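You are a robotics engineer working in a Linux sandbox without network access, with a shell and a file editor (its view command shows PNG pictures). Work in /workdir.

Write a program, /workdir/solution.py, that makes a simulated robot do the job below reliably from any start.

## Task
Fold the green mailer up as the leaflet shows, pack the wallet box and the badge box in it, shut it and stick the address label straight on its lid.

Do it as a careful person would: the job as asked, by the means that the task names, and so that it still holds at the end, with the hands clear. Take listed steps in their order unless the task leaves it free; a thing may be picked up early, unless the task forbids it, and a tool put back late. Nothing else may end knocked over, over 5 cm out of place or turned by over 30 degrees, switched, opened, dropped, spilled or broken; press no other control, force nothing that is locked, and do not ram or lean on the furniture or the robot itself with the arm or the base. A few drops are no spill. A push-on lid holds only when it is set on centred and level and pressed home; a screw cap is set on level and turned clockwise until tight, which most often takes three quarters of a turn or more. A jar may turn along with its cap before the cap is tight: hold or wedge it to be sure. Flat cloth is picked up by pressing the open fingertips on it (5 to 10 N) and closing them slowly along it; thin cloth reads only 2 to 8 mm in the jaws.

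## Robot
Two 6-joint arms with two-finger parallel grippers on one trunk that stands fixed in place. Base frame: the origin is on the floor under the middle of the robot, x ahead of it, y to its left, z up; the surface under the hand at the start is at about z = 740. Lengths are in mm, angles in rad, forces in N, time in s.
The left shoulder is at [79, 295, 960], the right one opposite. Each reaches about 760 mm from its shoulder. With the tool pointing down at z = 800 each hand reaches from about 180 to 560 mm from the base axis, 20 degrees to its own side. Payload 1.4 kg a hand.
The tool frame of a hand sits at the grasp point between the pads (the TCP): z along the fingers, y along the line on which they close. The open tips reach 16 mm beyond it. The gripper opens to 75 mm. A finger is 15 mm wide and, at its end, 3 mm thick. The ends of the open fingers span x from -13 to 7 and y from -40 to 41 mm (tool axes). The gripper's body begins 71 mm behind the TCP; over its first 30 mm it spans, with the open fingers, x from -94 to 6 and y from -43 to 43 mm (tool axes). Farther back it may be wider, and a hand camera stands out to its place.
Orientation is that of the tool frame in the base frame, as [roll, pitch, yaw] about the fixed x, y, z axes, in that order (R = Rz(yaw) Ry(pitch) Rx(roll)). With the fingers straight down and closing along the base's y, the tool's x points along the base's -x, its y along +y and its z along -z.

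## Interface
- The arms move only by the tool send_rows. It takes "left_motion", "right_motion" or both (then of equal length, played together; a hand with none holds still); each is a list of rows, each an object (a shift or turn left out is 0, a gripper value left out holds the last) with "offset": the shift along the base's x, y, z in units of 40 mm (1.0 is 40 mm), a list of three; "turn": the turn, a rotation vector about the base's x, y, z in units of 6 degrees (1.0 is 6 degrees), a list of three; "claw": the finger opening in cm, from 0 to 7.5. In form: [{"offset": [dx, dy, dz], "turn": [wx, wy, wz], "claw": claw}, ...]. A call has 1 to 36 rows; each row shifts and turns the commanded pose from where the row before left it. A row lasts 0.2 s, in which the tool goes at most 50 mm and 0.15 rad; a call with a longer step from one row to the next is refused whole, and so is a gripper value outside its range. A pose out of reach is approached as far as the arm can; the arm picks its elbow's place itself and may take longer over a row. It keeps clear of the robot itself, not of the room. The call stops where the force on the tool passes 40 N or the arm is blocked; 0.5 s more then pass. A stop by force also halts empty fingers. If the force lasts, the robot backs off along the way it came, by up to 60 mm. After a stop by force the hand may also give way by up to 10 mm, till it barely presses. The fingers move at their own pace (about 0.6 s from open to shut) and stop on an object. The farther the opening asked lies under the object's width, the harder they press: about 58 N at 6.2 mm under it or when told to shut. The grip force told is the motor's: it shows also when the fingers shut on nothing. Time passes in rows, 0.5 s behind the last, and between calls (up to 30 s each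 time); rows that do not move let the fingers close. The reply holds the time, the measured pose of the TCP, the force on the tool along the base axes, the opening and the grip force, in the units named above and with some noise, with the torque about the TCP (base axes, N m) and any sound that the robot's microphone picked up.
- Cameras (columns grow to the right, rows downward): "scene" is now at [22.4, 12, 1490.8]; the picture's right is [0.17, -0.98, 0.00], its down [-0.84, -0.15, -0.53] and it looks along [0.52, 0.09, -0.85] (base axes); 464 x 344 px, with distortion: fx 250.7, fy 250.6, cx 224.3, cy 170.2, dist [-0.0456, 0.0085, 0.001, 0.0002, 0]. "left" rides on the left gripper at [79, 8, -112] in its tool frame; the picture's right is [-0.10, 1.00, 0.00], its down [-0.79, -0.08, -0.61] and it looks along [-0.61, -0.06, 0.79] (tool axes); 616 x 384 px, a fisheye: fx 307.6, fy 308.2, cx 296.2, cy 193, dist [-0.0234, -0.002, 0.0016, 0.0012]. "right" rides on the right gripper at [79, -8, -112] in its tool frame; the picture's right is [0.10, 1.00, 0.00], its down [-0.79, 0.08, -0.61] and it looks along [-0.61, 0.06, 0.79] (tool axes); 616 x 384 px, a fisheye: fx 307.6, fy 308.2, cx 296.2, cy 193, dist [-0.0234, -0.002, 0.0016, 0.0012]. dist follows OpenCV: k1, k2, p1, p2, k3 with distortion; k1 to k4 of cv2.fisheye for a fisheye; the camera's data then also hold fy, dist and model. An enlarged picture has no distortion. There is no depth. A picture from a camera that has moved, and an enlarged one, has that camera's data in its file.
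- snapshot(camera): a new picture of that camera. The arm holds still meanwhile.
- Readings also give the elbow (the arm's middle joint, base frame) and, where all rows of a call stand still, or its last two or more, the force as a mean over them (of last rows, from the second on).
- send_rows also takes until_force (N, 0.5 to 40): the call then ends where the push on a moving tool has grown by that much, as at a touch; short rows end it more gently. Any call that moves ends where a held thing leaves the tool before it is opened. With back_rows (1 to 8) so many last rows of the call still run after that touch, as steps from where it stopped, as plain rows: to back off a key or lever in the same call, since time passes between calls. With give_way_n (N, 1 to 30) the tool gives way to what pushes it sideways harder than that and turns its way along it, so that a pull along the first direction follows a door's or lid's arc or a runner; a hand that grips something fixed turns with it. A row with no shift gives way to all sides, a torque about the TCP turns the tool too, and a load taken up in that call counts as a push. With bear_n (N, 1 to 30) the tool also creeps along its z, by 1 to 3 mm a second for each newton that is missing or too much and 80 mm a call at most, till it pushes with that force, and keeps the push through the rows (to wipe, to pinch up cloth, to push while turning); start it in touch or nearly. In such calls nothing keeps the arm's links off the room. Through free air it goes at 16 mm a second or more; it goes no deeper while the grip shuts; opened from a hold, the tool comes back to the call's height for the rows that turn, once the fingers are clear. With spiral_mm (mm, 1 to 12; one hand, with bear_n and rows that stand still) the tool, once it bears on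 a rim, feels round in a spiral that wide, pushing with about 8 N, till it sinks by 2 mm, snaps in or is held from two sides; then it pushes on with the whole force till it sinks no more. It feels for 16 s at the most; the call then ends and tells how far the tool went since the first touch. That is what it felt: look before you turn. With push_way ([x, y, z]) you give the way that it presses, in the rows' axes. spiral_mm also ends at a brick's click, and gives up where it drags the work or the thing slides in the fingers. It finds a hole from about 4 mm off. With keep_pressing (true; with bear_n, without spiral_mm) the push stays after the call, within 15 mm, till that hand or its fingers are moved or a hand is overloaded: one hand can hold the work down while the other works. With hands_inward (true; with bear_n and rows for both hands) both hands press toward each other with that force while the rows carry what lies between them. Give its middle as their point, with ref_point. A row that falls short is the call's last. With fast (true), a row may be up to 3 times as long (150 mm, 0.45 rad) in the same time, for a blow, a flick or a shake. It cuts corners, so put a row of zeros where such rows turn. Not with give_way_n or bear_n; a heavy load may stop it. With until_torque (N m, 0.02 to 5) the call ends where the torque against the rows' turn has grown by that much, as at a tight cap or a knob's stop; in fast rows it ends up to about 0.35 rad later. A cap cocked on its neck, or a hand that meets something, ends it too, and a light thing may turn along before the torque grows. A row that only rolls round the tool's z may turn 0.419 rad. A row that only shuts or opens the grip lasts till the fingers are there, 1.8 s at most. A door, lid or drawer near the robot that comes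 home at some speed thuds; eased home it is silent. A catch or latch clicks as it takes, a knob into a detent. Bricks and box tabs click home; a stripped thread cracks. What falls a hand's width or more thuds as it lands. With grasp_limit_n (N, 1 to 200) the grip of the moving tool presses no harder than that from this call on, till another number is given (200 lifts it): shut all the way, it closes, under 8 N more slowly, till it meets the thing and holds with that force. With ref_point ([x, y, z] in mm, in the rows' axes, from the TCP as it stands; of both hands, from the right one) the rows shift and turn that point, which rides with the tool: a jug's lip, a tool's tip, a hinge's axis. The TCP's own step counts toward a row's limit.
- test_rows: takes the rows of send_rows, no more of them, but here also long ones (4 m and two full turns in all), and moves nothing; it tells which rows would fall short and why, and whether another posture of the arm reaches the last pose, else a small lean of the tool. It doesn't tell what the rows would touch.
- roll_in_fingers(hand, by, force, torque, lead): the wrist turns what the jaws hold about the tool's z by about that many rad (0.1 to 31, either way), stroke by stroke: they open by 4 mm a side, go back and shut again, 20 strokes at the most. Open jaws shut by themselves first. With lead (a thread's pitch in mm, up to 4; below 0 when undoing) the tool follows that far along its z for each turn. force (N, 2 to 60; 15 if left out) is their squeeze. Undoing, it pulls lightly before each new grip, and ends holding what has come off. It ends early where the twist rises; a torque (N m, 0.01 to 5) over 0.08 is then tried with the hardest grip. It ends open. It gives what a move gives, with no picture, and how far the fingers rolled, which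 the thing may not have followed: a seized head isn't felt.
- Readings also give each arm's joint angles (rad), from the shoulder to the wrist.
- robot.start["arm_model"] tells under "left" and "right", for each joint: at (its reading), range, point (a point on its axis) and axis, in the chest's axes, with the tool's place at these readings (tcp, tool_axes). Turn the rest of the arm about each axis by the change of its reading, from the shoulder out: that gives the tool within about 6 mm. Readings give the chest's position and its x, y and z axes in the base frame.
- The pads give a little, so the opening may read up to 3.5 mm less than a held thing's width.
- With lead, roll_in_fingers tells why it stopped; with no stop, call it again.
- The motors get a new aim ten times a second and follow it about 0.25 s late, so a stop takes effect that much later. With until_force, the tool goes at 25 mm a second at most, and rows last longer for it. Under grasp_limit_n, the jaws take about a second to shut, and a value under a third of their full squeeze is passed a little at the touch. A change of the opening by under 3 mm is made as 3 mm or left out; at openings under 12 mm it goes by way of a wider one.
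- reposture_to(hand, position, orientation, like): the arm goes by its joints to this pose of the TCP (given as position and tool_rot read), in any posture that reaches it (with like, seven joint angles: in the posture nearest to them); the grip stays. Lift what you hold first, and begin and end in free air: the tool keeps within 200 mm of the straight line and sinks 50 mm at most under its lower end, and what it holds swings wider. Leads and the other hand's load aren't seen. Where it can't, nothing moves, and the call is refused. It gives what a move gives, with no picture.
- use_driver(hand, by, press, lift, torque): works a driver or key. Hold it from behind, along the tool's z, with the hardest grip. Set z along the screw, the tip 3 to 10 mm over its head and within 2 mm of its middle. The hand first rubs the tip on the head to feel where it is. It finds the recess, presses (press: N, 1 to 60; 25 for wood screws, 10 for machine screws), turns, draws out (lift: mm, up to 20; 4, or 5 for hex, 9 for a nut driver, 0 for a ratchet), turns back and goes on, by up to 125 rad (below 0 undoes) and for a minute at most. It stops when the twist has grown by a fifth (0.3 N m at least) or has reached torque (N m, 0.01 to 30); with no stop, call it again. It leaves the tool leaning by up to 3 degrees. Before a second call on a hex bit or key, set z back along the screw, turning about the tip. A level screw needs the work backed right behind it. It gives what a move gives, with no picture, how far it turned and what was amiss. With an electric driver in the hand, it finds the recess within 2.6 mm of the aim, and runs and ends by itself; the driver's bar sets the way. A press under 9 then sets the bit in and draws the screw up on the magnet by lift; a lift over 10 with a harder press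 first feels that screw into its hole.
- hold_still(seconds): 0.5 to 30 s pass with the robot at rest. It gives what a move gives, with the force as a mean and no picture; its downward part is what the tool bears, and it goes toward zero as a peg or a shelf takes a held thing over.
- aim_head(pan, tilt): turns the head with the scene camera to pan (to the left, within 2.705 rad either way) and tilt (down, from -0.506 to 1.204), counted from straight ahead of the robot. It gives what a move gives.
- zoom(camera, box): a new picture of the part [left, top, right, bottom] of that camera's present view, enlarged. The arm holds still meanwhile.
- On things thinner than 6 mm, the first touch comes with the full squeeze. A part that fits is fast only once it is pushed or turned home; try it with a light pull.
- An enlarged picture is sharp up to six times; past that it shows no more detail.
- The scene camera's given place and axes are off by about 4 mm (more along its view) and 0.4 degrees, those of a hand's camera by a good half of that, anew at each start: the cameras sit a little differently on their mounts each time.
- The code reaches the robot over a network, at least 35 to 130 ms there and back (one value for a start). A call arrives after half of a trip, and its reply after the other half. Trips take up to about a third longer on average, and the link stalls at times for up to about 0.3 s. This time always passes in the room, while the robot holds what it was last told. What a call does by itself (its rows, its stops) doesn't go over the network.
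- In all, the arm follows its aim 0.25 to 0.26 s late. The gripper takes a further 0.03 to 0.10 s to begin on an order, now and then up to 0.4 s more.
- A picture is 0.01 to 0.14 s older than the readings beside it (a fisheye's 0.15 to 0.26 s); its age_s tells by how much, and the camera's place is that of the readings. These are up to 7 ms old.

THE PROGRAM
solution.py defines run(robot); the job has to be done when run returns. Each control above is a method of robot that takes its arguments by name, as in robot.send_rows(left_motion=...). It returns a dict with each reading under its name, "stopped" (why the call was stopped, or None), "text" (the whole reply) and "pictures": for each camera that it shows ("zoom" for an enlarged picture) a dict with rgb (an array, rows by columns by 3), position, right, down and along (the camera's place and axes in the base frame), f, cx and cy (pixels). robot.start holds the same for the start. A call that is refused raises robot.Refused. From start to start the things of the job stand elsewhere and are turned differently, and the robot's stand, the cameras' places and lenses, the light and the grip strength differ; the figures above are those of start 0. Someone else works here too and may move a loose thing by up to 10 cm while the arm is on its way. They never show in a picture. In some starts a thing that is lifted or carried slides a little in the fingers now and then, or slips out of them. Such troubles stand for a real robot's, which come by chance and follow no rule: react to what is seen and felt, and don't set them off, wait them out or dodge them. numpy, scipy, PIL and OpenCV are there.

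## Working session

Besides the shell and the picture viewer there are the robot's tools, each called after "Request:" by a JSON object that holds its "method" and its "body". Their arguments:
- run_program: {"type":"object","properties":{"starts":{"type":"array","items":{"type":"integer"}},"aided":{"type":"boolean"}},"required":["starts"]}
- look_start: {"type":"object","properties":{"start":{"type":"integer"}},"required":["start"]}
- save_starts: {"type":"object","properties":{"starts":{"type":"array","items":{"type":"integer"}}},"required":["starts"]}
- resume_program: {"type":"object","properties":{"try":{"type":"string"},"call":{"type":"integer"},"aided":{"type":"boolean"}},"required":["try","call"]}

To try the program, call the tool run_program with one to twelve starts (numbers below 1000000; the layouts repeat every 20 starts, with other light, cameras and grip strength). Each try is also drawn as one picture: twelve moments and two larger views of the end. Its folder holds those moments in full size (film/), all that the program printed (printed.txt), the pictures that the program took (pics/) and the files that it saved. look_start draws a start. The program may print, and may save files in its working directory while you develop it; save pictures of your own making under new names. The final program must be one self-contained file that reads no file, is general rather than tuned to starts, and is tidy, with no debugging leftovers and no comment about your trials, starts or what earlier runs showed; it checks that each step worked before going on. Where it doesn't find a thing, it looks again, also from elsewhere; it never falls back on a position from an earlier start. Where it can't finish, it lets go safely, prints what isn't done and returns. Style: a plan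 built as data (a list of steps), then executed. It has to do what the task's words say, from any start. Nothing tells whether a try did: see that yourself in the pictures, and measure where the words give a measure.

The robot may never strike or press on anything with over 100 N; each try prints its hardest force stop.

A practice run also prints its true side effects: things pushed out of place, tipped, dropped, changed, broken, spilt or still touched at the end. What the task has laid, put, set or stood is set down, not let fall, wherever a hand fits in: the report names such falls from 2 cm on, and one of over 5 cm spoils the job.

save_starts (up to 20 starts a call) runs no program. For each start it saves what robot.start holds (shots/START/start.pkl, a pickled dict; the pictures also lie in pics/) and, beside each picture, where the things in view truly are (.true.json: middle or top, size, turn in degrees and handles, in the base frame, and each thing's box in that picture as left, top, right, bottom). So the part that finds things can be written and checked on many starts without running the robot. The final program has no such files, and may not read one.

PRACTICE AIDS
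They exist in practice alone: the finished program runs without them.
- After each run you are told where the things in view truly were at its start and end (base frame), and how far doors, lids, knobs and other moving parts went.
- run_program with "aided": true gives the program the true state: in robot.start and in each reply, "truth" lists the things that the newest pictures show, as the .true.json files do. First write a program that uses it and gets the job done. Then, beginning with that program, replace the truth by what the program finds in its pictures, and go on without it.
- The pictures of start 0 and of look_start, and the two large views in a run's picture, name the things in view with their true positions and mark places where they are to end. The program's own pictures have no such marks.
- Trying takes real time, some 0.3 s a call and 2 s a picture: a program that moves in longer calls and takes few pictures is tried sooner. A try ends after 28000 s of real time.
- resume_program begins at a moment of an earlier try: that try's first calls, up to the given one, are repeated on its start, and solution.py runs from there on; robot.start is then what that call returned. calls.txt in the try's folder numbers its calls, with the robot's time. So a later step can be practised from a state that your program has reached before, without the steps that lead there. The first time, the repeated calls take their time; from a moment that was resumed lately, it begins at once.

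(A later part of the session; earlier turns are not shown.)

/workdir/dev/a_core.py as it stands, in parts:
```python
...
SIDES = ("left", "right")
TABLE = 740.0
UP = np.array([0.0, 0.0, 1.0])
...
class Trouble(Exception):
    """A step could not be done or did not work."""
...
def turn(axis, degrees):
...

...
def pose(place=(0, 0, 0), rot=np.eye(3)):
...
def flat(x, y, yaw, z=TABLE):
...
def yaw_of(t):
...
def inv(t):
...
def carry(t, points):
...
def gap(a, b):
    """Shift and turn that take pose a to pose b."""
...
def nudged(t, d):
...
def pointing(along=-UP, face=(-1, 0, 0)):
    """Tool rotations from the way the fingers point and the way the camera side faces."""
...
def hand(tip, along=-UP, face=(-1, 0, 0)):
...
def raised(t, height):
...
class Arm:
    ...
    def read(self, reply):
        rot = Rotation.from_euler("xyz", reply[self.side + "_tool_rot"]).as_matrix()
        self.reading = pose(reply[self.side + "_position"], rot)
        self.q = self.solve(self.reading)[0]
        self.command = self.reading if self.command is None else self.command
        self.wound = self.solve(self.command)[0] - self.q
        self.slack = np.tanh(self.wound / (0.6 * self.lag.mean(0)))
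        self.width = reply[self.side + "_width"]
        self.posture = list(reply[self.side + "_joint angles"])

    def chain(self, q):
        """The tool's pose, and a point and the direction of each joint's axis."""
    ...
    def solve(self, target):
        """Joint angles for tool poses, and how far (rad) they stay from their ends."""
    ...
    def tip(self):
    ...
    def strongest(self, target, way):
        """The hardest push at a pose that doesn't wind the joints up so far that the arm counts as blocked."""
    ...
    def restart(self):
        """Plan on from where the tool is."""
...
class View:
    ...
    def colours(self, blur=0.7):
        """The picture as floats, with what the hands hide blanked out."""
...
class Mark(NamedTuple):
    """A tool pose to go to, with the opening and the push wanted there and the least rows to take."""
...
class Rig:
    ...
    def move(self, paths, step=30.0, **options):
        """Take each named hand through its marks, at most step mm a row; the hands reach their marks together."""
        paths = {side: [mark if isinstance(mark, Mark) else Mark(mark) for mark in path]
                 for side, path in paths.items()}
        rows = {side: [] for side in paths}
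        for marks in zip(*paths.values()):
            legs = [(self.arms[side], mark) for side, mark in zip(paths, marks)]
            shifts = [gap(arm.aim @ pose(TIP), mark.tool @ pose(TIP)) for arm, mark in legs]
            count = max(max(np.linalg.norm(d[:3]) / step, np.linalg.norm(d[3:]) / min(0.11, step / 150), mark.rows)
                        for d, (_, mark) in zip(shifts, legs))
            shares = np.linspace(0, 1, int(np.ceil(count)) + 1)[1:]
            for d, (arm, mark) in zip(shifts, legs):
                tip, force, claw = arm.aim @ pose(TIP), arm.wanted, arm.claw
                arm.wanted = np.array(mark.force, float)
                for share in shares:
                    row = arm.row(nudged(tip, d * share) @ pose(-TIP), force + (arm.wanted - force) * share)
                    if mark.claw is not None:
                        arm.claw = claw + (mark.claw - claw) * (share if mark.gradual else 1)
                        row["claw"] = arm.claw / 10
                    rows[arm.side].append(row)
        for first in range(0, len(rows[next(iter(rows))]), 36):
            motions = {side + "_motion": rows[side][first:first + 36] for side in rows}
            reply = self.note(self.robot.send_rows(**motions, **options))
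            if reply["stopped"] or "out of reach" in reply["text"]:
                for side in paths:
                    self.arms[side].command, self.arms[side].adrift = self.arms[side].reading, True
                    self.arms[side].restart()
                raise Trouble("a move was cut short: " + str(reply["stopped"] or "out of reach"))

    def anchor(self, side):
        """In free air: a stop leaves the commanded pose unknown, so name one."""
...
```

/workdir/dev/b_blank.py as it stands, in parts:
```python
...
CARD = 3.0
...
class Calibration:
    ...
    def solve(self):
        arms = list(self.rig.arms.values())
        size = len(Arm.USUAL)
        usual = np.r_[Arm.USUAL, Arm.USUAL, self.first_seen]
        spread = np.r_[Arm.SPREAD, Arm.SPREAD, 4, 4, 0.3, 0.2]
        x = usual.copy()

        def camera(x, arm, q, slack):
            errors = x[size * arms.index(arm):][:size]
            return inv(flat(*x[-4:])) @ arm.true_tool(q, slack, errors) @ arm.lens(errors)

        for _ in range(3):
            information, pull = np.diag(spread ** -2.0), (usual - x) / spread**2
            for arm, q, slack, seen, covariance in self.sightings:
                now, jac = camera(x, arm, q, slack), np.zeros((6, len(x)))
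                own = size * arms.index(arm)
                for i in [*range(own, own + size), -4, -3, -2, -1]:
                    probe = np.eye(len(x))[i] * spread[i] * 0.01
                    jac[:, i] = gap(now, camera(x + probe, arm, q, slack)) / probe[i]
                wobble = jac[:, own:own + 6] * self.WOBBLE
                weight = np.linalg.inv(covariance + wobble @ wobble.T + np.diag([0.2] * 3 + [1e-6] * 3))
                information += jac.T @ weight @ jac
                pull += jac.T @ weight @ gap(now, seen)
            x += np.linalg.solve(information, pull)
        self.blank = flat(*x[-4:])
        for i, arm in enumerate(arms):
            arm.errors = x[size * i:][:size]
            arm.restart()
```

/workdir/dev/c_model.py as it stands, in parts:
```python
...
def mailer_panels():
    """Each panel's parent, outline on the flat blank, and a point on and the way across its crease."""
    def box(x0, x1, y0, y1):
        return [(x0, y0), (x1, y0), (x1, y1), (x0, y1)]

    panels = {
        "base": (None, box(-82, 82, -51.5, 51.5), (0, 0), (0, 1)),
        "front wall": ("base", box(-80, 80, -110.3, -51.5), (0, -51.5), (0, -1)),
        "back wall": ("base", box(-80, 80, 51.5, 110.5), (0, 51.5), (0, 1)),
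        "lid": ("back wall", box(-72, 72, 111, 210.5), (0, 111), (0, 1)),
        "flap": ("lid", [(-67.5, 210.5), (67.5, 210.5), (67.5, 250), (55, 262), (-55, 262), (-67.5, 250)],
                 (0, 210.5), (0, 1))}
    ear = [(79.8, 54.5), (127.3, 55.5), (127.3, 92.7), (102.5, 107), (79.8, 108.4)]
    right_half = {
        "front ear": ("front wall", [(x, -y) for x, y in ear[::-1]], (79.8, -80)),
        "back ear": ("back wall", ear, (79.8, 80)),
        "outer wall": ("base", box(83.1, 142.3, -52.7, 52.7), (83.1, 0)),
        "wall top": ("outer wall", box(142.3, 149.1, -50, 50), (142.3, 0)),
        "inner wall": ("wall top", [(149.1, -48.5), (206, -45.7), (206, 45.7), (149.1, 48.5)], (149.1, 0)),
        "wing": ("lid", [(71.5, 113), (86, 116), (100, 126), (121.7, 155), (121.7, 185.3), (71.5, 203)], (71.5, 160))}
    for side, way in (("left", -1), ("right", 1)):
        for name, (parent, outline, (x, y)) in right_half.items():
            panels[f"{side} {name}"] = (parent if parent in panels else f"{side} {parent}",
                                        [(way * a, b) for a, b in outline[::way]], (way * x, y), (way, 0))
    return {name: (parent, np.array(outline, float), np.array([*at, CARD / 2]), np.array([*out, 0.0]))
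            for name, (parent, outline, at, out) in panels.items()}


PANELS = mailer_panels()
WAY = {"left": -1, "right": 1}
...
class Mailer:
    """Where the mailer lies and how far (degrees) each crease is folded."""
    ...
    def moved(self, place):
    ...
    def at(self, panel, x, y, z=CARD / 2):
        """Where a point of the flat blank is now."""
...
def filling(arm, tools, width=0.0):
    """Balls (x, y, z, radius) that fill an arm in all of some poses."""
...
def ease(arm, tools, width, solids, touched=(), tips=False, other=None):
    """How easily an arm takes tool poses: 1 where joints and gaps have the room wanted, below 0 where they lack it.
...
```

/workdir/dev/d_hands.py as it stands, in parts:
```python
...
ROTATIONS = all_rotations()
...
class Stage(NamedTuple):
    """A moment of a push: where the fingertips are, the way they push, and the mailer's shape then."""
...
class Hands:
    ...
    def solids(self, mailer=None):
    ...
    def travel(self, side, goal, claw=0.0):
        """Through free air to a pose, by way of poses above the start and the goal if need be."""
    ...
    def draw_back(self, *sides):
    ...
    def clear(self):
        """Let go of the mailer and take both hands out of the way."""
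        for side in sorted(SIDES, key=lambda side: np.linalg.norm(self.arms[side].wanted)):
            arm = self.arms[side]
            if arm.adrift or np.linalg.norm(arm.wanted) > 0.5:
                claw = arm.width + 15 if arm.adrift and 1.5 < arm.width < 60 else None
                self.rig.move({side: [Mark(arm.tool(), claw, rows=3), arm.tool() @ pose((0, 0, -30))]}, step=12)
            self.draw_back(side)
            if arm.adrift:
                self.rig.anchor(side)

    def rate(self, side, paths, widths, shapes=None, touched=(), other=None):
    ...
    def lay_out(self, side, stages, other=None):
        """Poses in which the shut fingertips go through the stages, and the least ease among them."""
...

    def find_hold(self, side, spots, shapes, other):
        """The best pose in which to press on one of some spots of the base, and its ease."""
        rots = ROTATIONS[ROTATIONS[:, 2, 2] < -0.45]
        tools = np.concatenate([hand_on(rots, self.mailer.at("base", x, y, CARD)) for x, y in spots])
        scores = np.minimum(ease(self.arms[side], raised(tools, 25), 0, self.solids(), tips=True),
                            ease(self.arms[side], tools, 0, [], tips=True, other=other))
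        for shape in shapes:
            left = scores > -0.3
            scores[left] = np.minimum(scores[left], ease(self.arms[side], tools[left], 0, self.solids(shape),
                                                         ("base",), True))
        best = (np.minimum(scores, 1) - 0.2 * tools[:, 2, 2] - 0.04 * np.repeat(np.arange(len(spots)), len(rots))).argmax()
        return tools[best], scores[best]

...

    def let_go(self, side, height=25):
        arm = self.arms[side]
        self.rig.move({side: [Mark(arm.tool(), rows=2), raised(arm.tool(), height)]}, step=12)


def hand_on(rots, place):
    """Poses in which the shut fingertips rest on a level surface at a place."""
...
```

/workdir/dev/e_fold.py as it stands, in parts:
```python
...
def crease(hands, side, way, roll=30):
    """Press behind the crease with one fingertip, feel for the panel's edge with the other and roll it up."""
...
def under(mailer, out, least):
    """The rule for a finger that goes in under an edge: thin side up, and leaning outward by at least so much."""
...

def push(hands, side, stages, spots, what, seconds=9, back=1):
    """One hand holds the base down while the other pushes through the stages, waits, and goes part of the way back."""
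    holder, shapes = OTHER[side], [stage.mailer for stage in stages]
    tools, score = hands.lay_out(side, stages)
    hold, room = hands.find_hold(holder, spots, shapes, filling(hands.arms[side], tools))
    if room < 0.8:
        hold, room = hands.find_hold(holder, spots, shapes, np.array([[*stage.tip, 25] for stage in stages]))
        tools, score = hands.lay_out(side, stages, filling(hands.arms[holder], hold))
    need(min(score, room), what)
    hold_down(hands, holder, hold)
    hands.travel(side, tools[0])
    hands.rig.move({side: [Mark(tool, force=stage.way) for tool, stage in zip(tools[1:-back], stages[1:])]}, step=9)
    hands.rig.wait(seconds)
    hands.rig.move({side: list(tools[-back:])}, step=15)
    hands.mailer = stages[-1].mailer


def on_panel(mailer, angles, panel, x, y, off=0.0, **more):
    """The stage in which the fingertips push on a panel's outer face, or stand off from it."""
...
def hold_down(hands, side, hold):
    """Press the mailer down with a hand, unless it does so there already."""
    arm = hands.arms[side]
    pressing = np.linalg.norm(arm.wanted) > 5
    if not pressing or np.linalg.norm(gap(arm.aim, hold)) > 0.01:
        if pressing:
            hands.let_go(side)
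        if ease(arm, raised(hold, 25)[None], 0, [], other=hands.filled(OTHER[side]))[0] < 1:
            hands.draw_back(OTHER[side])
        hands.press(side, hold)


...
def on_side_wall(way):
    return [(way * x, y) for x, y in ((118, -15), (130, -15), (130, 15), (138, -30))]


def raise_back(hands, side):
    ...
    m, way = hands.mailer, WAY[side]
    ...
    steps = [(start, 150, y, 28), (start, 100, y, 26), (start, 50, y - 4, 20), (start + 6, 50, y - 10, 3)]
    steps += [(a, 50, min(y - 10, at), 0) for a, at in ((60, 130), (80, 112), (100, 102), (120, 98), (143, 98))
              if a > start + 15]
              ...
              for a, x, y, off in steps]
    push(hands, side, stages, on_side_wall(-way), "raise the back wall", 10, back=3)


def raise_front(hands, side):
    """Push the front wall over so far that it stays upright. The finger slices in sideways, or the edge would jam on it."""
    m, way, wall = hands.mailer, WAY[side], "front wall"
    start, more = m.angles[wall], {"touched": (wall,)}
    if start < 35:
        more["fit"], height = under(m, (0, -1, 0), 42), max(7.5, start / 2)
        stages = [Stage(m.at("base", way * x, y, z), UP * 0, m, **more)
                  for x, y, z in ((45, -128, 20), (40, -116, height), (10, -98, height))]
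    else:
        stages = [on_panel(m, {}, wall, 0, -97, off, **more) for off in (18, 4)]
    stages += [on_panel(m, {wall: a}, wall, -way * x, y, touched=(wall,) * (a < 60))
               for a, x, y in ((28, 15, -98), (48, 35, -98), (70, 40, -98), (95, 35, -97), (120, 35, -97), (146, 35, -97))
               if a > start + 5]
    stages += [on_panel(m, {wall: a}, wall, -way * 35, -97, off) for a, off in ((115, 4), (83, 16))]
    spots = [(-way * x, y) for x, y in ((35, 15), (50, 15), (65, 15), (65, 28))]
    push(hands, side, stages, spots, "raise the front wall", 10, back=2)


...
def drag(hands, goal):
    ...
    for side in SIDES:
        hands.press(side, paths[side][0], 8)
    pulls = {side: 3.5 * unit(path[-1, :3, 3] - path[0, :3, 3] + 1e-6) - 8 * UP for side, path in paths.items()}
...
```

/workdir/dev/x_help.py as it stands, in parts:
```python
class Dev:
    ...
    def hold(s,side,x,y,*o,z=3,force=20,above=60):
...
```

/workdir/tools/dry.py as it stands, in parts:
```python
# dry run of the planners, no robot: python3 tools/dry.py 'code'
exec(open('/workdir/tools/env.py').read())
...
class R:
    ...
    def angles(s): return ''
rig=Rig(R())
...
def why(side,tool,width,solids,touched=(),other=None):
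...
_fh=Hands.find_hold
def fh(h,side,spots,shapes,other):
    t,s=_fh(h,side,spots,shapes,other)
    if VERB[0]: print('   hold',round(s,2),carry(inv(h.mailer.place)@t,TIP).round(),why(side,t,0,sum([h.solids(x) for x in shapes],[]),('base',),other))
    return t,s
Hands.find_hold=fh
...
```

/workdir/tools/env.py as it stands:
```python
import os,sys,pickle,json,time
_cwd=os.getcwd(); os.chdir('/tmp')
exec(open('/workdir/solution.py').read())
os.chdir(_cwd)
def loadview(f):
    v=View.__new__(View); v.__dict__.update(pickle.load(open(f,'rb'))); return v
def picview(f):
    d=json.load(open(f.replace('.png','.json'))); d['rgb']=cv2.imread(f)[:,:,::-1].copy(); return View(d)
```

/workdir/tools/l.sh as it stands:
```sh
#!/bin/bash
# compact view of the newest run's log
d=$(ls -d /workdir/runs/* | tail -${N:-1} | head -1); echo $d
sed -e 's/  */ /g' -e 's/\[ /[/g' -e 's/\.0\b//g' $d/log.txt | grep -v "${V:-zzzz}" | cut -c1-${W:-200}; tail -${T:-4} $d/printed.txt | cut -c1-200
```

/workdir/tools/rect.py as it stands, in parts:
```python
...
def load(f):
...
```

Request:
{"method": "resume_program", "body": {"try": "023_start14", "call": 53, "aided": true}}

```text
start 14: the program crashed; ended at 460 s after 136 calls; force stops 1, the hardest at 44 N; side effects: order box is still touched; picture: runs/041_start14/film.png
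truly, at the start (base frame, mm): green mailer middle [406.0, 57.0, 741.0], turned -88.0 degrees; wallet box middle [450.0, 349.0, 749.0], turned -94.0 degrees; green mailer inside top [410.0, 58.0, 743.0], turned -88.0 degrees; badge box middle [563.0, 351.0, 748.0], turned -160.0 degrees; address label middle [511.0, -311.0, 815.0], turned -75.0 degrees; green mailer right front ear middle [331.0, -48.0, 741.0], turned to -0.0 degrees (shut 90.0, open 0.0); green mailer front wall middle [326.0, 54.0, 741.0], turned to 0.0 degrees (shut 90.0, open 0.0); green mailer right outer wall middle [410.0, -56.0, 741.0], turned to -0.0 degrees (shut 90.0, open 0.0); green mailer right wall top middle [412.0, -88.0, 741.0], turned to -0.0 degrees (shut 90.0, open 0.0); green mailer right inner wall middle [413.0, -120.0, 741.0], turned to -0.0 degrees (shut 90.0, open 0.0); green mailer right back ear middle [490.0, -42.0, 741.0], turned to 0.0 degrees (shut 90.0, open 0.0); green mailer left front ear middle [323.0, 157.0, 741.0], turned to -0.0 degrees (shut 90.0, open 0.0); green mailer back wall middle [487.0, 60.0, 741.0], turned to -0.0 degrees (shut 90.0, open 0.0); green mailer left outer wall middle [402.0, 170.0, 741.0], turned to -0.0 degrees (shut 90.0, open 0.0); green mailer left wall top middle [401.0, 203.0, 741.0], turned to -0.0 degrees (shut 90.0, open 0.0); green mailer right lid wing middle [570.0, -30.0, 741.0], turned to 0.0 degrees (shut 90.0, open 0.0)
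truly, at the end (base frame, mm): green mailer middle [462.0, 16.0, 741.0], turned -103.0 degrees; wallet box middle [450.0, 349.0, 749.0], turned -94.0 degrees; green mailer inside top [466.0, 15.0, 743.0], turned -103.0 degrees; badge box middle [563.0, 351.0, 748.0], turned -160.0 degrees; address label middle [511.0, -311.0, 815.0], turned -75.0 degrees; green mailer left outer wall middle [487.0, 126.0, 742.0], turned to 0.3 degrees (shut 90.0, open 0.0); green mailer left wall top middle [494.0, 158.0, 742.0], turned to 0.3 degrees (shut 90.0, open 0.0); green mailer left front ear middle [409.0, 133.0, 753.0], turned to -0.6 degrees (shut 90.0, open 0.0); green mailer back wall middle [535.0, -1.0, 759.0], turned to 37.0 degrees (shut 90.0, open 0.0); green mailer right outer wall middle [437.0, -94.0, 742.0], turned to 0.6 degrees (shut 90.0, open 0.0); green mailer left inner wall middle [501.0, 189.0, 742.0], turned to -0.0 degrees (shut 90.0, open 0.0); green mailer right back ear middle [511.0, -100.0, 758.0], turned to 0.2 degrees (shut 90.0, open 0.0); green mailer left back ear middle [556.0, 100.0, 758.0], turned to 0.1 degrees (shut 90.0, open 0.0); green mailer front wall middle [386.0, 33.0, 753.0], turned to 24.2 degrees (shut 90.0, open 0.0); green mailer right wall top middle [430.0, -126.0, 742.0], turned to 0.1 degrees (shut 90.0, open 0.0); green mailer right front ear middle [364.0, -67.0, 753.0], turned to 0.5 degrees (shut 90.0, open 0.0)
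truly, parts that move: green mailer right front ear turns from 90 (shut) to 0 (open) degrees: -0 at the start, -0 to 0.5 on the way, 0.5 at the end; green mailer front wall turns from 90 (shut) to 0 (open) degrees: 0 at the start, 0 to 47.2 on the way, 24.2 at the end; green mailer right outer wall turns from 90 (shut) to 0 (open) degrees: -0 at the start, -2.3 to 2.6 on the way, 0.6 at the end; green mailer right wall top turns from 90 (shut) to 0 (open) degrees: -0 at the start, -1.5 to 0.4 on the way, 0.1 at the end; green mailer right inner wall turns from 90 (shut) to 0 (open) degrees: -0 at the start, -0 to -0 on the way, -0 at the end; green mailer right back ear turns from 90 (shut) to 0 (open) degrees: 0 at the start, 0 to 0.2 on the way, 0.2 at the end; green mailer left front ear turns from 90 (shut) to 0 (open) degrees: -0 at the start, -0.6 to -0 on the way, -0.6 at the end; green mailer back wall turns from 90 (shut) to 0 (open) degrees: -0 at the start, -0 to 77.4 on the way, 37 at the end
Traceback (most recent call last):
  File "solution.py", line 1350, in run
    for e in ('front','back'): until(h,s[0]+e[0],f'{s} {e} ear',70,fold_ear,s,e,tries=2)
                               ~~~~~^^^^^^^^^^^^^^^^^^^^^^^^^^^^^^^^^^^^^^^^^^^^^^^^^^^^
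  File "solution.py", line 1317, in until
    step(h,name+str(i),f,*a,**k)
    ~~~~^^^^^^^^^^^^^^^^^^^^^^^^
  File "solution.py", line 1338, in step
    h.clear(); true_mailer(h,name); store(h,name)
    ~~~~~~~^^
  File "solution.py", line 851, in clear
    self.rig.move({side: [Mark(arm.tool(), claw, rows=3), arm.tool() @ pose((0, 0, -30))]}, step=12)
    ~~~~~~~~~~~~~^^^^^^^^^^^^^^^^^^^^^^^^^^^^^^^^^^^^^^^^^^^^^^^^^^^^^^^^^^^^^^^^^^^^^^^^^^^^^^^^^^^
  File "solution.py", line 1282, in _logged
    try: _move(rig,g,step,**o)
         ~~~~~^^^^^^^^^^^^^^^^
  File "solution.py", line 381, in move
    raise Trouble("a move was cut short: " + str(reply["stopped"] or "out of reach"))
sol.Trouble: a move was cut short: out of reach
```

```bash
cd /workdir && V="saved\|clear\|settl" W=130 tools/l.sh
```

```text
/workdir/runs/041_start14
== drag0
 need slide the mailer 1.5 cpu 0.6
 need slide the mailer 1.5 cpu 1.2
56 trave r 112,-36,24 m3,11,4 f0,0,-1 w0 M=[364,25,742]-89 t0
57 press r 113,-34,2 m2,9,1 f-1,1,-8 w0 
58 drag l -113,-47,2 m0,-1,1 f0,-2,-5 w0 M=[366,29,742]-80
58 drag r 114,-9,2 m0,-1,1 f0,3,-6 w0 
TRUE [366. 25.] -80
== fc0
 need get under the front wall 1.5 cpu 1.7
66 creas l -31,-81,13 m1,1,1 f0,0,-1 w75 
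67 creas l -36,-83,3 m6,3,2 f1,2,-21 w74 M=[366,29,741]-80
68 creas l -36,-78,2 m6,2,2 f0,2,-18 w63 FW=0
69 creas l -35,-80,2 m5,5,2 f0,2,-16 w57 FW=1 M=[367,29,742]-80
70 creas l -34,-64,22 m4,1,3 f0,2,-17 w54 FW=47 M=[373,29,741]-80
72 creas l -30,-82,11 m0,2,0 f0,0,0 w75 FW=23 M=[372,29,742]-80
73 lift_ l -28,-83,47 m-2,3,0 f0,0,1 w75 
TRUE FW=22? [372. 25.] -80
== wing0
 need get under the left wing 1.5 cpu 2.1
79 creas l -98,174,15 m-2,0,0 f0,0,0 w75 
80 creas l -101,163,0 m1,11,7 f2,1,-20 w74 
81 creas l -94,165,1 m3,9,6 f1,1,-20 w60 LLW=0 M=[372,30,742]-80
82 creas l -95,165,1 m3,9,5 f2,1,-20 w59 M=[372,31,742]-80
83 creas l -90,165,19 m5,9,6 f2,0,-18 w46 LLW=43 M=[372,30,742]-80
85 creas l -100,174,11 m0,0,2 f0,0,1 w75 LLW=21 M=[374,30,742]-80
86 lift_ l -98,177,47 m-2,-3,2 f0,-2,3 w75 
TRUE FW=22? LW=22 [374. 26.] -80
== lid0
 need lift the lid 1.4 cpu 3.5
94 lift_ l -96,67,119 m2,-3,1 f0,-2,1 w3 BW=77 FW=23 L=2 LLW=22 M=[374,30,741]-81
96 lift_ l -139,126,102 m-2,0,0 f-1,0,0 w24 BW=39 L=0 LLW=20
TRUE FW=22? BW=42? LW=21 [374. 26.] -81
== back0
 need raise the back wall 0.51 cpu 5.4
105 press r 120,-22,1 m-2,7,5 f-1,2,-18 w0 BW=38 M=[374,30,742]-81
107 push l -97,146,46 m-3,4,-1 f0,0,0 w0 LLW=20
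108 push l -48,139,52 m-2,4,-5 f-1,-1,0 w0 LLW=21
109 push l -49,121,66 m-1,0,-3 f-1,-1,0 w0 BW=47
110 push l -50,96,64 m0,2,2 f-1,-1,1 w0 BW=59
111 push l -51,71,58 m1,-2,2 f1,-1,0 w0 BW=73 M=[373,30,744]-80 ROW=1 t2
112 push l -52,52,50 m2,-2,3 f1,-2,0 w0 BW=76 M=[362,31,745]-76 RFE=0 ROW=2 t3
113 push l -54,46,41 m4,-12,4 f1,-2,-1 w0 M=[358,31,743]-74 ROW=0 t1
114 push l -53,31,30 m3,-13,5 f1,-2,-1 w0 BW=73 M=[347,30,742]-69 t0
116 push l -49,44,43 m-1,-1,6 f-2,0,1 w0 BW=62 L=1 M=[345,29,745]-69 ROW=2 RWT=0 t3
117 push l -71,83,43 m1,-1,3 f0,0,0 w0 BW=45 FW=23 M=[345,29,742]-69 t0
118 push l -150,83,45 m0,-1,1 f0,0,0 w0 BW=39 L=0
TRUE FW=22? BW=83? LW=22 [345. 25.] -69
== drag1
 need slide the mailer 1.5 cpu 6
 need slide the mailer 1.09 cpu 6.2
127 press l -123,-33,-9 m8,8,12 f0,0,0 w0 BW=38 LLW=21 M=[320,24,750]-78 t24
128 trave r 129,-25,29 m-14,0,-1 f-2,1,-2 w0 LOW=0 M=[319,25,749]-78 ROW=-2 RWT=-1 t20
129 press r 127,-19,1 m-12,-6,2 f-2,0,-9 w0 M=[320,25,742]-77 t0
130 drag l -86,99,1 m3,6,2 f1,3,-7 w0 M=[404,39,741]-92
130 drag r 141,31,1 m-9,-7,2 f0,2,-6 w0 
TRUE FW=22? BW=83? LW=22 [404. 35.] -92
== front0
 need raise the front wall 0.15 cpu 8
142 push l -39,-116,10 m-1,0,1 f0,0,0 w0 BW=36 FW=23
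143 push l -10,-103,7 m0,5,4 f0,0,0 w0 M=[405,39,741]-92
144 push l 2,-100,12 m13,5,7 f1,1,0 w0 FW=24
145 push l 5,-100,15 m30,14,18 f3,2,1 w0 FW=27 M=[403,38,741]-91
146 push l 10,-99,12 m30,27,32 f4,8,-3 w0 FW=22 M=[404,36,741]-90
147 push l 12,-86,12 m23,33,35 f4,9,-6 w0 M=[417,32,741]-91
148 push l 11,-70,5 m24,37,38 f4,9,-6 w0 FW=14 M=[434,27,741]-94
 ! 149 ['stopped in row 7 (left hand): the force on the tool passed its limit at 44 N (the readings are from after the stop); the 
149 push l 9,-64,2 m0,0,0 f21,25,-27 w0 FW=12 LOW=0 M=[443,25,743]-97 t1
TROUBLE a move was cut short: stopped in row 7 (left hand): the force on the tool passed its limit at 44 N (the readings are from 
155 trave r 418,-14,281 m31,-82,-61 f4,3,-37 w0 LOW=0 RFE=0
TRUE FW=22? BW=83? LW=22? [442. 21.] -98
== front1
 need raise the front wall 0.66 cpu 9.8
162 trave r 17,110,95 m48,-82,-62 f21,-9,1 w0 BW=36 FW=19 LLW=21
163 press r 57,55,10 m8,-27,-2 f10,-4,-4 w0 L=0 M=[452,24,773]-98 RFE=0 ROW=0 t37
166 push l -41,-116,8 m1,0,3 f0,0,0 w0 
167 push l -8,-97,7 m-2,-1,4 f0,0,0 w0 
168 push l 20,-86,26 m-5,-9,-8 f-1,-1,2 w0 
169 push l 37,-77,39 m-2,-9,-6 f-3,-3,4 w0 
170 push l 40,-64,48 m0,-7,-4 f-1,-1,1 w0 
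171 push l 32,-46,49 m3,-6,-1 f0,0,-1 w0 
172 push l 31,-29,46 m4,-5,-2 f1,1,-2 w0 FW=25 M=[456,23,771]-100 t35
173 push l 36,-21,27 m-1,4,4 f1,1,-2 w0 FW=41 M=[467,14,762]-102 ROW=1 t23
175 push l 37,-38,48 m-2,-3,-2 f-2,-3,3 w0 FW=25 M=[469,15,764]-102 t26
176 push l 34,-79,42 m1,1,2 f-1,-1,1 w0 M=[464,16,750]-103 t10
179 trave r 409,-9,283 m40,-79,-63 f5,4,-38 w0 RFE=0
TRUE FW=83? BW=83? LW=22? [463. 13.] -103
== lf0
 need fold the left front ear 1.23 cpu 11.8
185 trave r -27,77,96 m52,-77,-65 f-29,18,-27 w0 BW=37 FW=24 L=0 LLW=21
186 press r 41,23,4 m-16,-23,2 f-18,11,-40 w0 M=[462,17,741]-103 RFE=0 ROW=0
 ! 188 ['left hand out of reach, approached as far as the arm can: row 15 (row 15: the arm would meet the other arm; short by 5 mm
188 push l -94,-21,27 m0,0,0 f6,-5,-3 w0 LFE=-0 M=[462,16,741]-103
TROUBLE a move was cut short: out of reach
 ! 189 ['left hand out of reach, approached as far as the arm can: row 1 (row 1: the arm would meet the other arm; short by 4 mm a
         ~~~~~^^^^^^^^^^^^^^^^
  File "solution.py", line 381, in move
    raise Trouble("a move was cut short: " + str(reply["stopped"] or "out of reach"))
sol.Trouble: a move was cut short: out of reach
```

```bash
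cd /workdir && python3 - <<'EOF'
s=open('dev/a_core.py').read()
s=s.replace('''        self.posture = list(reply[self.side + "_joint angles"])
''','''        self.posture = list(reply[self.side + "_joint angles"])
        self.felt = np.array(reply[self.side + "_contact_force"])
''')
a=s.index('                for side in paths:\n                    self.arms[side].command'); b=s.index('                raise Trouble("a move was cut')
s=s[:a]+'''                for side, arm in self.arms.items():
                    if side in paths or np.linalg.norm(arm.felt) < 0.5 * np.linalg.norm(arm.wanted):
                        arm.command = arm.reading
                        arm.read(reply)
                        arm.restart()
                    arm.adrift = True
'''+s[b:]
open('dev/a_core.py','w').write(s)

s=open('dev/d_hands.py').read()
a=s.index('    def find_hold('); b=s.index('    def let_go')
s=s[:a]+'''    def find_hold(self, side, spots, shapes, other, width=0):
        """The best pose in which to press on one of some spots of the blank, and its ease.

        With a width, the two fingertips press side by side, so that the blank can't turn about them."""
        rots = ROTATIONS[ROTATIONS[:, 2, 2] < -0.45]
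        if width:
            rots = np.concatenate([self.mailer.place[:3, :3] @ turn((1, 0, 0), np.arange(-40, 41, 10))
                                   @ pointing(face=(0, way, 0)) for way in (1, -1)])
        tools = np.concatenate([hand_on(rots, self.mailer.at("base", x, y, CARD)) for x, y in spots])
        arm = self.arms[side]
        scores = np.minimum(ease(arm, raised(tools, 25), width, self.solids(), tips=True),
                            ease(arm, tools, width, [], tips=True, other=other))
        for shape in shapes:
            left = scores > -0.3
            scores[left] = np.minimum(scores[left], ease(arm, tools[left], width, self.solids(shape), ("base",), True))
        best = (np.minimum(scores, 1) - 0.4 * tools[:, 2, 2] - 0.04 * np.repeat(np.arange(len(spots)), len(rots))).argmax()
        return Mark(tools[best], width), scores[best]

    def press(self, side, hold, force=24.0):
        """Set the fingertips down and bear on them."""
        tool = hold.tool
        force = min(force, self.arms[side].strongest(tool, -UP))
        self.travel(side, raised(tool, 25), hold.claw)
        self.rig.move({side: [raised(tool, 6), Mark(tool, force=-2 * UP, rows=2),
                              Mark(tool, force=-force * UP, rows=5)]}, step=8)

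'''+s[b:]
s=s.replace('''            if arm.adrift or np.linalg.norm(arm.wanted) > 0.5:
                claw = arm.width + 15 if arm.adrift and 1.5 < arm.width < 60 else None
                self.rig.move({side: [Mark(arm.tool(), claw, rows=3), arm.tool() @ pose((0, 0, -30))]}, step=12)
            self.draw_back(side)
            if arm.adrift:
                self.rig.anchor(side)
''','''            for _ in range(3):
                try:
                    if arm.tip()[2] < TABLE + 150 and (arm.adrift or np.linalg.norm(arm.wanted) > 0.5):
                        claw = arm.width + 15 if arm.adrift and 1.5 < arm.width < 60 else None
                        self.rig.move({side: [Mark(arm.tool(), claw, rows=3), arm.tool() @ pose((0, 0, -30))]}, step=12)
                    self.draw_back(side)
                    break
                except Trouble:
                    continue
        for side in SIDES:
            if self.arms[side].adrift:
                self.rig.anchor(side)
''')
open('dev/d_hands.py','w').write(s)

s=open('dev/e_fold.py').read()
s=s.replace("def push(hands, side, stages, spots, what, seconds=9, back=1):","def push(hands, side, stages, spots, what, seconds=9, back=1, width=0):")
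s=s.replace("shapes, filling(hands.arms[side], tools))\n    if room","shapes, filling(hands.arms[side], tools), width)\n    if room")
s=s.replace("for stage in stages]))\n        tools, score = hands.lay_out(side, stages, filling(hands.arms[holder], hold))","for stage in stages]), width)\n        tools, score = hands.lay_out(side, stages, filling(hands.arms[holder], hold.tool, width))")
s=s.replace("Mark(tool, force=stage.way)","Mark(tool, force=1.5 * stage.way)")
s=s.replace("gap(arm.aim, hold))","gap(arm.aim, hold.tool))").replace("ease(arm, raised(hold, 25)[None], 0,","ease(arm, raised(hold.tool, 25)[None], hold.claw,")
s=s.replace("hands.press(side, paths[side][0], 8)","hands.press(side, Mark(paths[side][0], 0), 8)")
s=s.replace("((118, -15), (130, -15), (130, 15), (138, -30))]","((163, -15), (168, -25), (168, 0))]")
s=s.replace('"raise the back wall", 10, back=3)','"raise the back wall", 10, back=3, width=66)')
s=s.replace("((60, 130), (80, 112), (100, 102), (120, 98), (143, 98))","((60, 130), (80, 114), (100, 106), (120, 102), (145, 102))")
a=s.index('def raise_front('); b=s.index('    spots = [(-way * x, y) for x, y in ((35, 15)')
s=s[:a]+'''def raise_front(hands, side):
    """Push the front wall over so far that it stays upright, clear of its thumb notch and close to the holding hand."""
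    m, way, wall = hands.mailer, WAY[side], "front wall"
    start, x = m.angles[wall], -way * 38
    if start < 35:
        more, height = {"touched": (wall,), "fit": under(m, (0, -1, 0), 42)}, max(7.5, start / 2)
        stages = [Stage(m.at("base", x, y, z), UP * 0, m, **more) for y, z in ((-124, 22), (-114, height), (-97, height))]
    else:
        stages = [on_panel(m, {}, wall, x, -97, off, touched=(wall,)) for off in (18, 4)]
    stages += [on_panel(m, {wall: a}, wall, x, y, touched=(wall,) * (a < 60))
               for a, y in ((32, -99), (50, -99), (70, -98), (95, -97), (120, -97), (145, -97)) if a > start + 5]
    stages += [on_panel(m, {wall: a}, wall, x, -97, off) for a, off in ((115, 4), (83, 16))]
'''+s[b:]
open('dev/e_fold.py','w').write(s)
s=open('tools/dry.py').read()
s=s.replace("def fh(h,side,spots,shapes,other):\n    t,s=_fh(h,side,spots,shapes,other)","def fh(h,side,spots,shapes,other,width=0):\n    T_,s=_fh(h,side,spots,shapes,other,width); t=T_.tool").replace("why(side,t,0,sum","why(side,t,width,sum").replace("('base',),other))\n    return t,s","('base',),other))\n    return T_,s")
open('tools/dry.py','w').write(s)
EOF
grep -n "hold" dev/e_fold.py | grep -v "^.*#" | cut -c1-150 | sed -n 1,30p >/dev/null
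ls runs/041_start14/*.json runs/041_start14/pics | head -8; python3 - <<'EOF'
import json,glob
for f in sorted(glob.glob('/workdir/runs/041_start14/pics/*true*'))[:6]:
    d=json.load(open(f)); d=d if isinstance(d,list) else d['things']; print(f[-25:],len(d),[t['name'].replace('green mailer','') for t in d][:14])
EOF
```

```text
runs/041_start14/pics:
072_zoom.json
072_zoom.png
085_scene.json
085_scene.png
086_zoom.json
086_zoom.png
100_scene.jsonls: cannot access 'runs/041_start14/*.json': No such file or directory
```

```bash
cd /workdir && python3 tools/mont.py /tmp/m.png 3 1.1 runs/041_start14/wing0.png runs/041_start14/lid0.png runs/035_start14/back.png runs/032_start14/front.png runs/038_start14/rb.png $(ls runs/030_start14/*.png | grep -v film | head -1)
```

```text
(no output)
```

View /tmp/m.png

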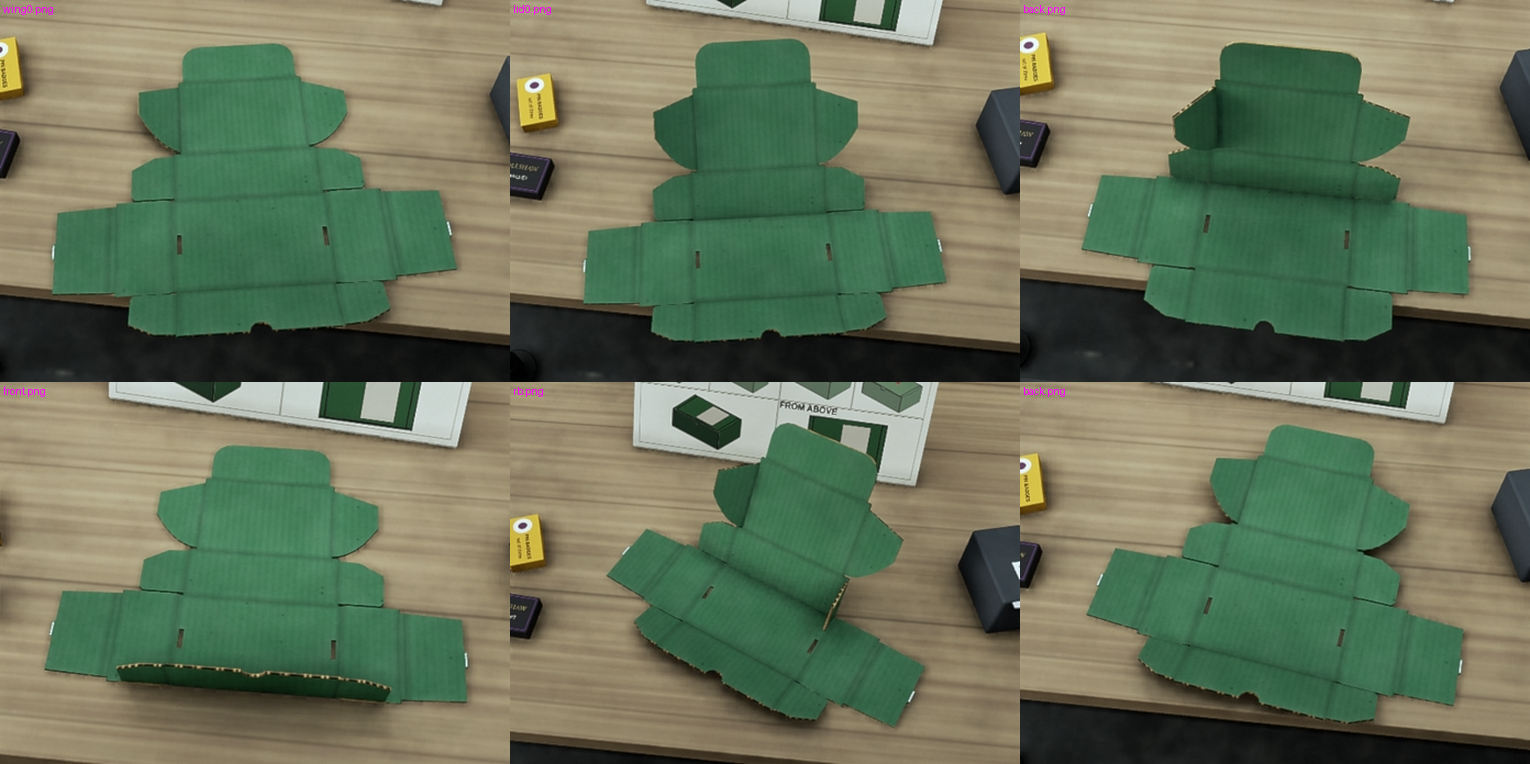

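```bash
cd /workdir
python3 - <<'EOF'
s=open('/workdir/dev/c_model.py').read()
s=s.replace('''"flap": ("lid", [(-67.5, 210.5), (67.5, 210.5), (67.5, 250), (55, 262), (-55, 262), (-67.5, 250)],
                 (0, 210.5), (0, 1))}''','''"flap": ("lid", [(-67.5, 210.5), (67.5, 210.5), (67.5, 248), (61, 258), (50, 262), (-50, 262), (-61, 258),
                         (-67.5, 248)], (0, 210.5), (0, 1))}''')
s=s.replace("box(-82, 82, -51.5, 51.5)","box(-83.1, 83.1, -51.5, 51.5)").replace("box(-80, 80, 51.5, 110.5)","box(-80, 80, 51.5, 111)")
open('/workdir/dev/c_model.py','w').write(s)
EOF
cat > dev/c_sight.py <<'EOF'


# ---------------------------------------------------------------- seeing how the mailer is folded

HINGES = list(PANELS)[1:]


def panel_faces(name):
    """The faces of a panel, anticlockwise from outside, and whether each is green: cut edges are brown."""
    outline = PANELS[name][1]
    creases = [(at[:2], out[:2]) for other, (parent, _, at, out) in PANELS.items() if parent and name in (other, parent)]
    faces = [([(*p, CARD) for p in outline], 1), ([(*p, 0) for p in outline[::-1]], 1)]
    for a, b in zip(outline, np.roll(outline, -1, 0)):
        creased = any(abs((a - at) @ out) + abs((b - at) @ out) < 3 for at, out in creases)
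        faces.append(([(*a, 0), (*b, 0), (*b, CARD), (*a, CARD)], int(creased)))
    return [(list(PANELS).index(name), corners + corners[-1:] * (8 - len(corners)), green) for corners, green in faces]


OWNERS, CORNERS, GREEN = map(np.array, zip(*[face for name in PANELS for face in panel_faces(name)]))


def green_share(view):
    """For each pixel, how surely it shows the green card."""
    image = view.colours(0.5)
    lead = (image[..., 1] - image[..., ::2].max(-1)) / (image.sum(-1) + 15)
    full = np.median(lead[lead > 0.04]) if (lead > 0.04).any() else 0.12
    return np.clip((lead / full - 0.1) / 0.6, 0, 1).astype(np.float32)


def draw(view, mailer):
    """Where an enlarged picture would show the mailer's green."""
    frames = inv(view.pose) @ np.array([mailer.frames[name] for name in PANELS])
    corners = carry(frames[OWNERS], CORNERS)
    normals = np.cross(corners[:, 1] - corners[:, 0], corners[:, 2] - corners[:, 1])
    offsets = (normals * corners[:, 0]).sum(1)
    at = corners[..., :2] / corners[..., 2:] * view.focal + view.centre
    size = view.rgb.shape[1::-1]
    low, high = np.clip(at.min(1), 0, size).astype(int), np.clip(at.max(1) + 2, 0, size).astype(int)
    u, v = [((np.arange(n) - c) / f).astype(np.float32) for n, c, f in zip(size, view.centre, view.focal)]
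    nearness, green = np.zeros((2, *size[::-1]), np.float32)
    for i in np.flatnonzero((offsets < 0) & (high > low).all(1)):
        (left, top), (right, bottom) = low[i], high[i]
        inside = np.zeros((bottom - top, right - left), np.uint8)
        cv2.fillConvexPoly(inside, np.round((at[i] - low[i]) * 16).astype(np.int32), 1, shift=4)
        a, b, c = (normals[i] / offsets[i]).tolist()
        near = np.minimum(a * u[left:right] + (b * v[top:bottom, None] + c), 1 / corners[i, :, 2].min(), dtype=np.float32)
        shown = (inside > 0) & (near > nearness[top:bottom, left:right])
        np.copyto(nearness[top:bottom, left:right], near, where=shown)
        np.copyto(green[top:bottom, left:right], GREEN[i], where=shown)
    return green


class Fit:
    """Matches the mailer's model to an enlarged picture. A state is x, y, yaw and the angle of each crease."""

    STEPS = np.r_[0.6, 0.6, 0.25, [0.5 if name in ("back wall", "lid") else 1.0 for name in HINGES]]

    def __init__(self, view, expected, unsure):
        self.view, self.seen = view, green_share(view)
        self.expected = self.state(expected)
        self.spread = np.r_[200, 200, 60, [50 if name in unsure else 4 for name in HINGES]]

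    @staticmethod
    def state(mailer):
        return np.r_[mailer.place[:2, 3], yaw_of(mailer.place), [mailer.angles[name] for name in HINGES]]

    @staticmethod
    def mailer(state):
        return Mailer(flat(*state[:3]), dict(zip(HINGES, state[3:])))

    def misfit(self, state, blur):
        wrong = cv2.GaussianBlur(draw(self.view, self.mailer(state)) - self.seen, (0, 0), blur)
        every = max(1, int(blur))
        return wrong[::every, ::every].ravel() * every * 0.45

    def cost(self, state):
        wrong = self.misfit(state, 1.0)
        return wrong @ wrong + 8 * np.log1p(((state - self.expected) / self.spread) ** 2 / 8).sum()

    def refine(self, state, free, blurs):
        state = state.copy()
        for blur in blurs:
            probes = np.diag(self.STEPS * blur)[free]
            jac = np.array([(self.misfit(state + d, blur) - self.misfit(state - d, blur)) / (2 * d.sum()) for d in probes])
            for _ in range(3):
                off = ((state - self.expected) / self.spread)[free]
                pull = 1 / (1 + off**2 / 8) / self.spread[free] ** 2
                change = np.linalg.solve(jac @ jac.T + np.diag(pull + 0.1 / probes.sum(1) ** 2),
                                         -jac @ self.misfit(state, blur) - pull * off * self.spread[free])
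                state[free] += change
                state[3:] = state[3:].clip(-5, 145)
        return state

    def sweep(self, state, index):
        """The best state that differs from this one in a single crease."""
        angles = np.r_[state[index], np.arange(0, 125, 3.0)]
        return min((np.r_[state[:index], angle, state[index + 1:]] for angle in angles), key=self.cost)

    def best(self, guesses):
        place, every = np.arange(3), np.arange(len(self.expected))
        unsure = [i for i in every[3:] if self.spread[i] > 10]
        state = min((self.refine(self.state(guess), place, (12, 6, 3)) for guess in guesses), key=self.cost)
        for swept in (unsure, unsure, every[3:]):
            for index in swept:
                state = self.sweep(state, index)
            state = min(state, self.refine(state, every, (3, 1.5)), key=self.cost)
        return self.mailer(state), (self.misfit(state, 1.0) ** 2).sum() / 0.45**2 / self.seen.sum()
EOF
cat tools/b.sh; sed -i 's/c_model/c_model c_sight/' tools/b.sh; tools/b.sh e20.py
cat > /tmp/v1.py <<'EOF'
exec(open('/workdir/tools/env.py').read())
short=lambda n:''.join(w[0] for w in n.split()).upper()
def show(m): return ' '.join(f"{short(n)}={a:.0f}" for n,a in m.angles.items() if abs(a)>1.5)+f' {m.place[:2,3].round(1)} {yaw_of(m.place):.1f}'
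def overlay(v,m):
    im=v.rgb.copy(); g=draw(v,m); s=green_share(v); d=np.stack([g,s,g],-1)*255
    return np.hstack([im,d.astype(np.uint8)])
cases=[('041_start14/wing0',('left wing',),'FW23 LW21'),('041_start14/lid0',('back wall',),'FW23 BW39 LW20'),('035_start14/back',('back wall',),'BW78 LW41'),('032_start14/front',('front wall','back wall'),'FW81'),('038_start14/rb',('right back ear','back wall'),'FW20 BW63 RBE87 LW41'),('041_start14/back0',('back wall',),'FW23 BW39 LW20')]
out=[]
for f,unsure,true in cases:
    v=loadview(f'/workdir/runs/{f}.view'); m=Mailer(*v.mailer); t=time.time()
    g=m.moved(nudged(m.place,np.r_[12,-9,0,0,0,0.1]))
    r,bad=Fit(v,g,unsure).best([g]); print(f,true,'| model',show(m),'\n    fit',show(r),round(bad,3),round(time.time()-t,1)); out.append(overlay(v,r))
cv2.imwrite('/tmp/m.png',np.vstack([np.hstack(out[i:i+2]) for i in range(0,len(out),2)])[:,:,::-1])
EOF
python3 /tmp/v1.py
```

```text
#!/bin/bash
/workdir/tools/build.sh a_core.py b_blank.py c_model.py d_hands.py e_fold.py dbg.py cal_dev.py x_dev.py "$@"
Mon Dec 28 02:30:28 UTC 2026cat: c_model: No such file or directory
Traceback (most recent call last):
  File "/tmp/v1.py", line 1, in <module>
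    exec(open('/workdir/tools/env.py').read())
    ~~~~^^^^^^^^^^^^^^^^^^^^^^^^^^^^^^^^^^^^^^
  File "<string>", line 3, in <module>
  File "<string>", line 596, in <module>
NameError: name 'PANELS' is not defined
```

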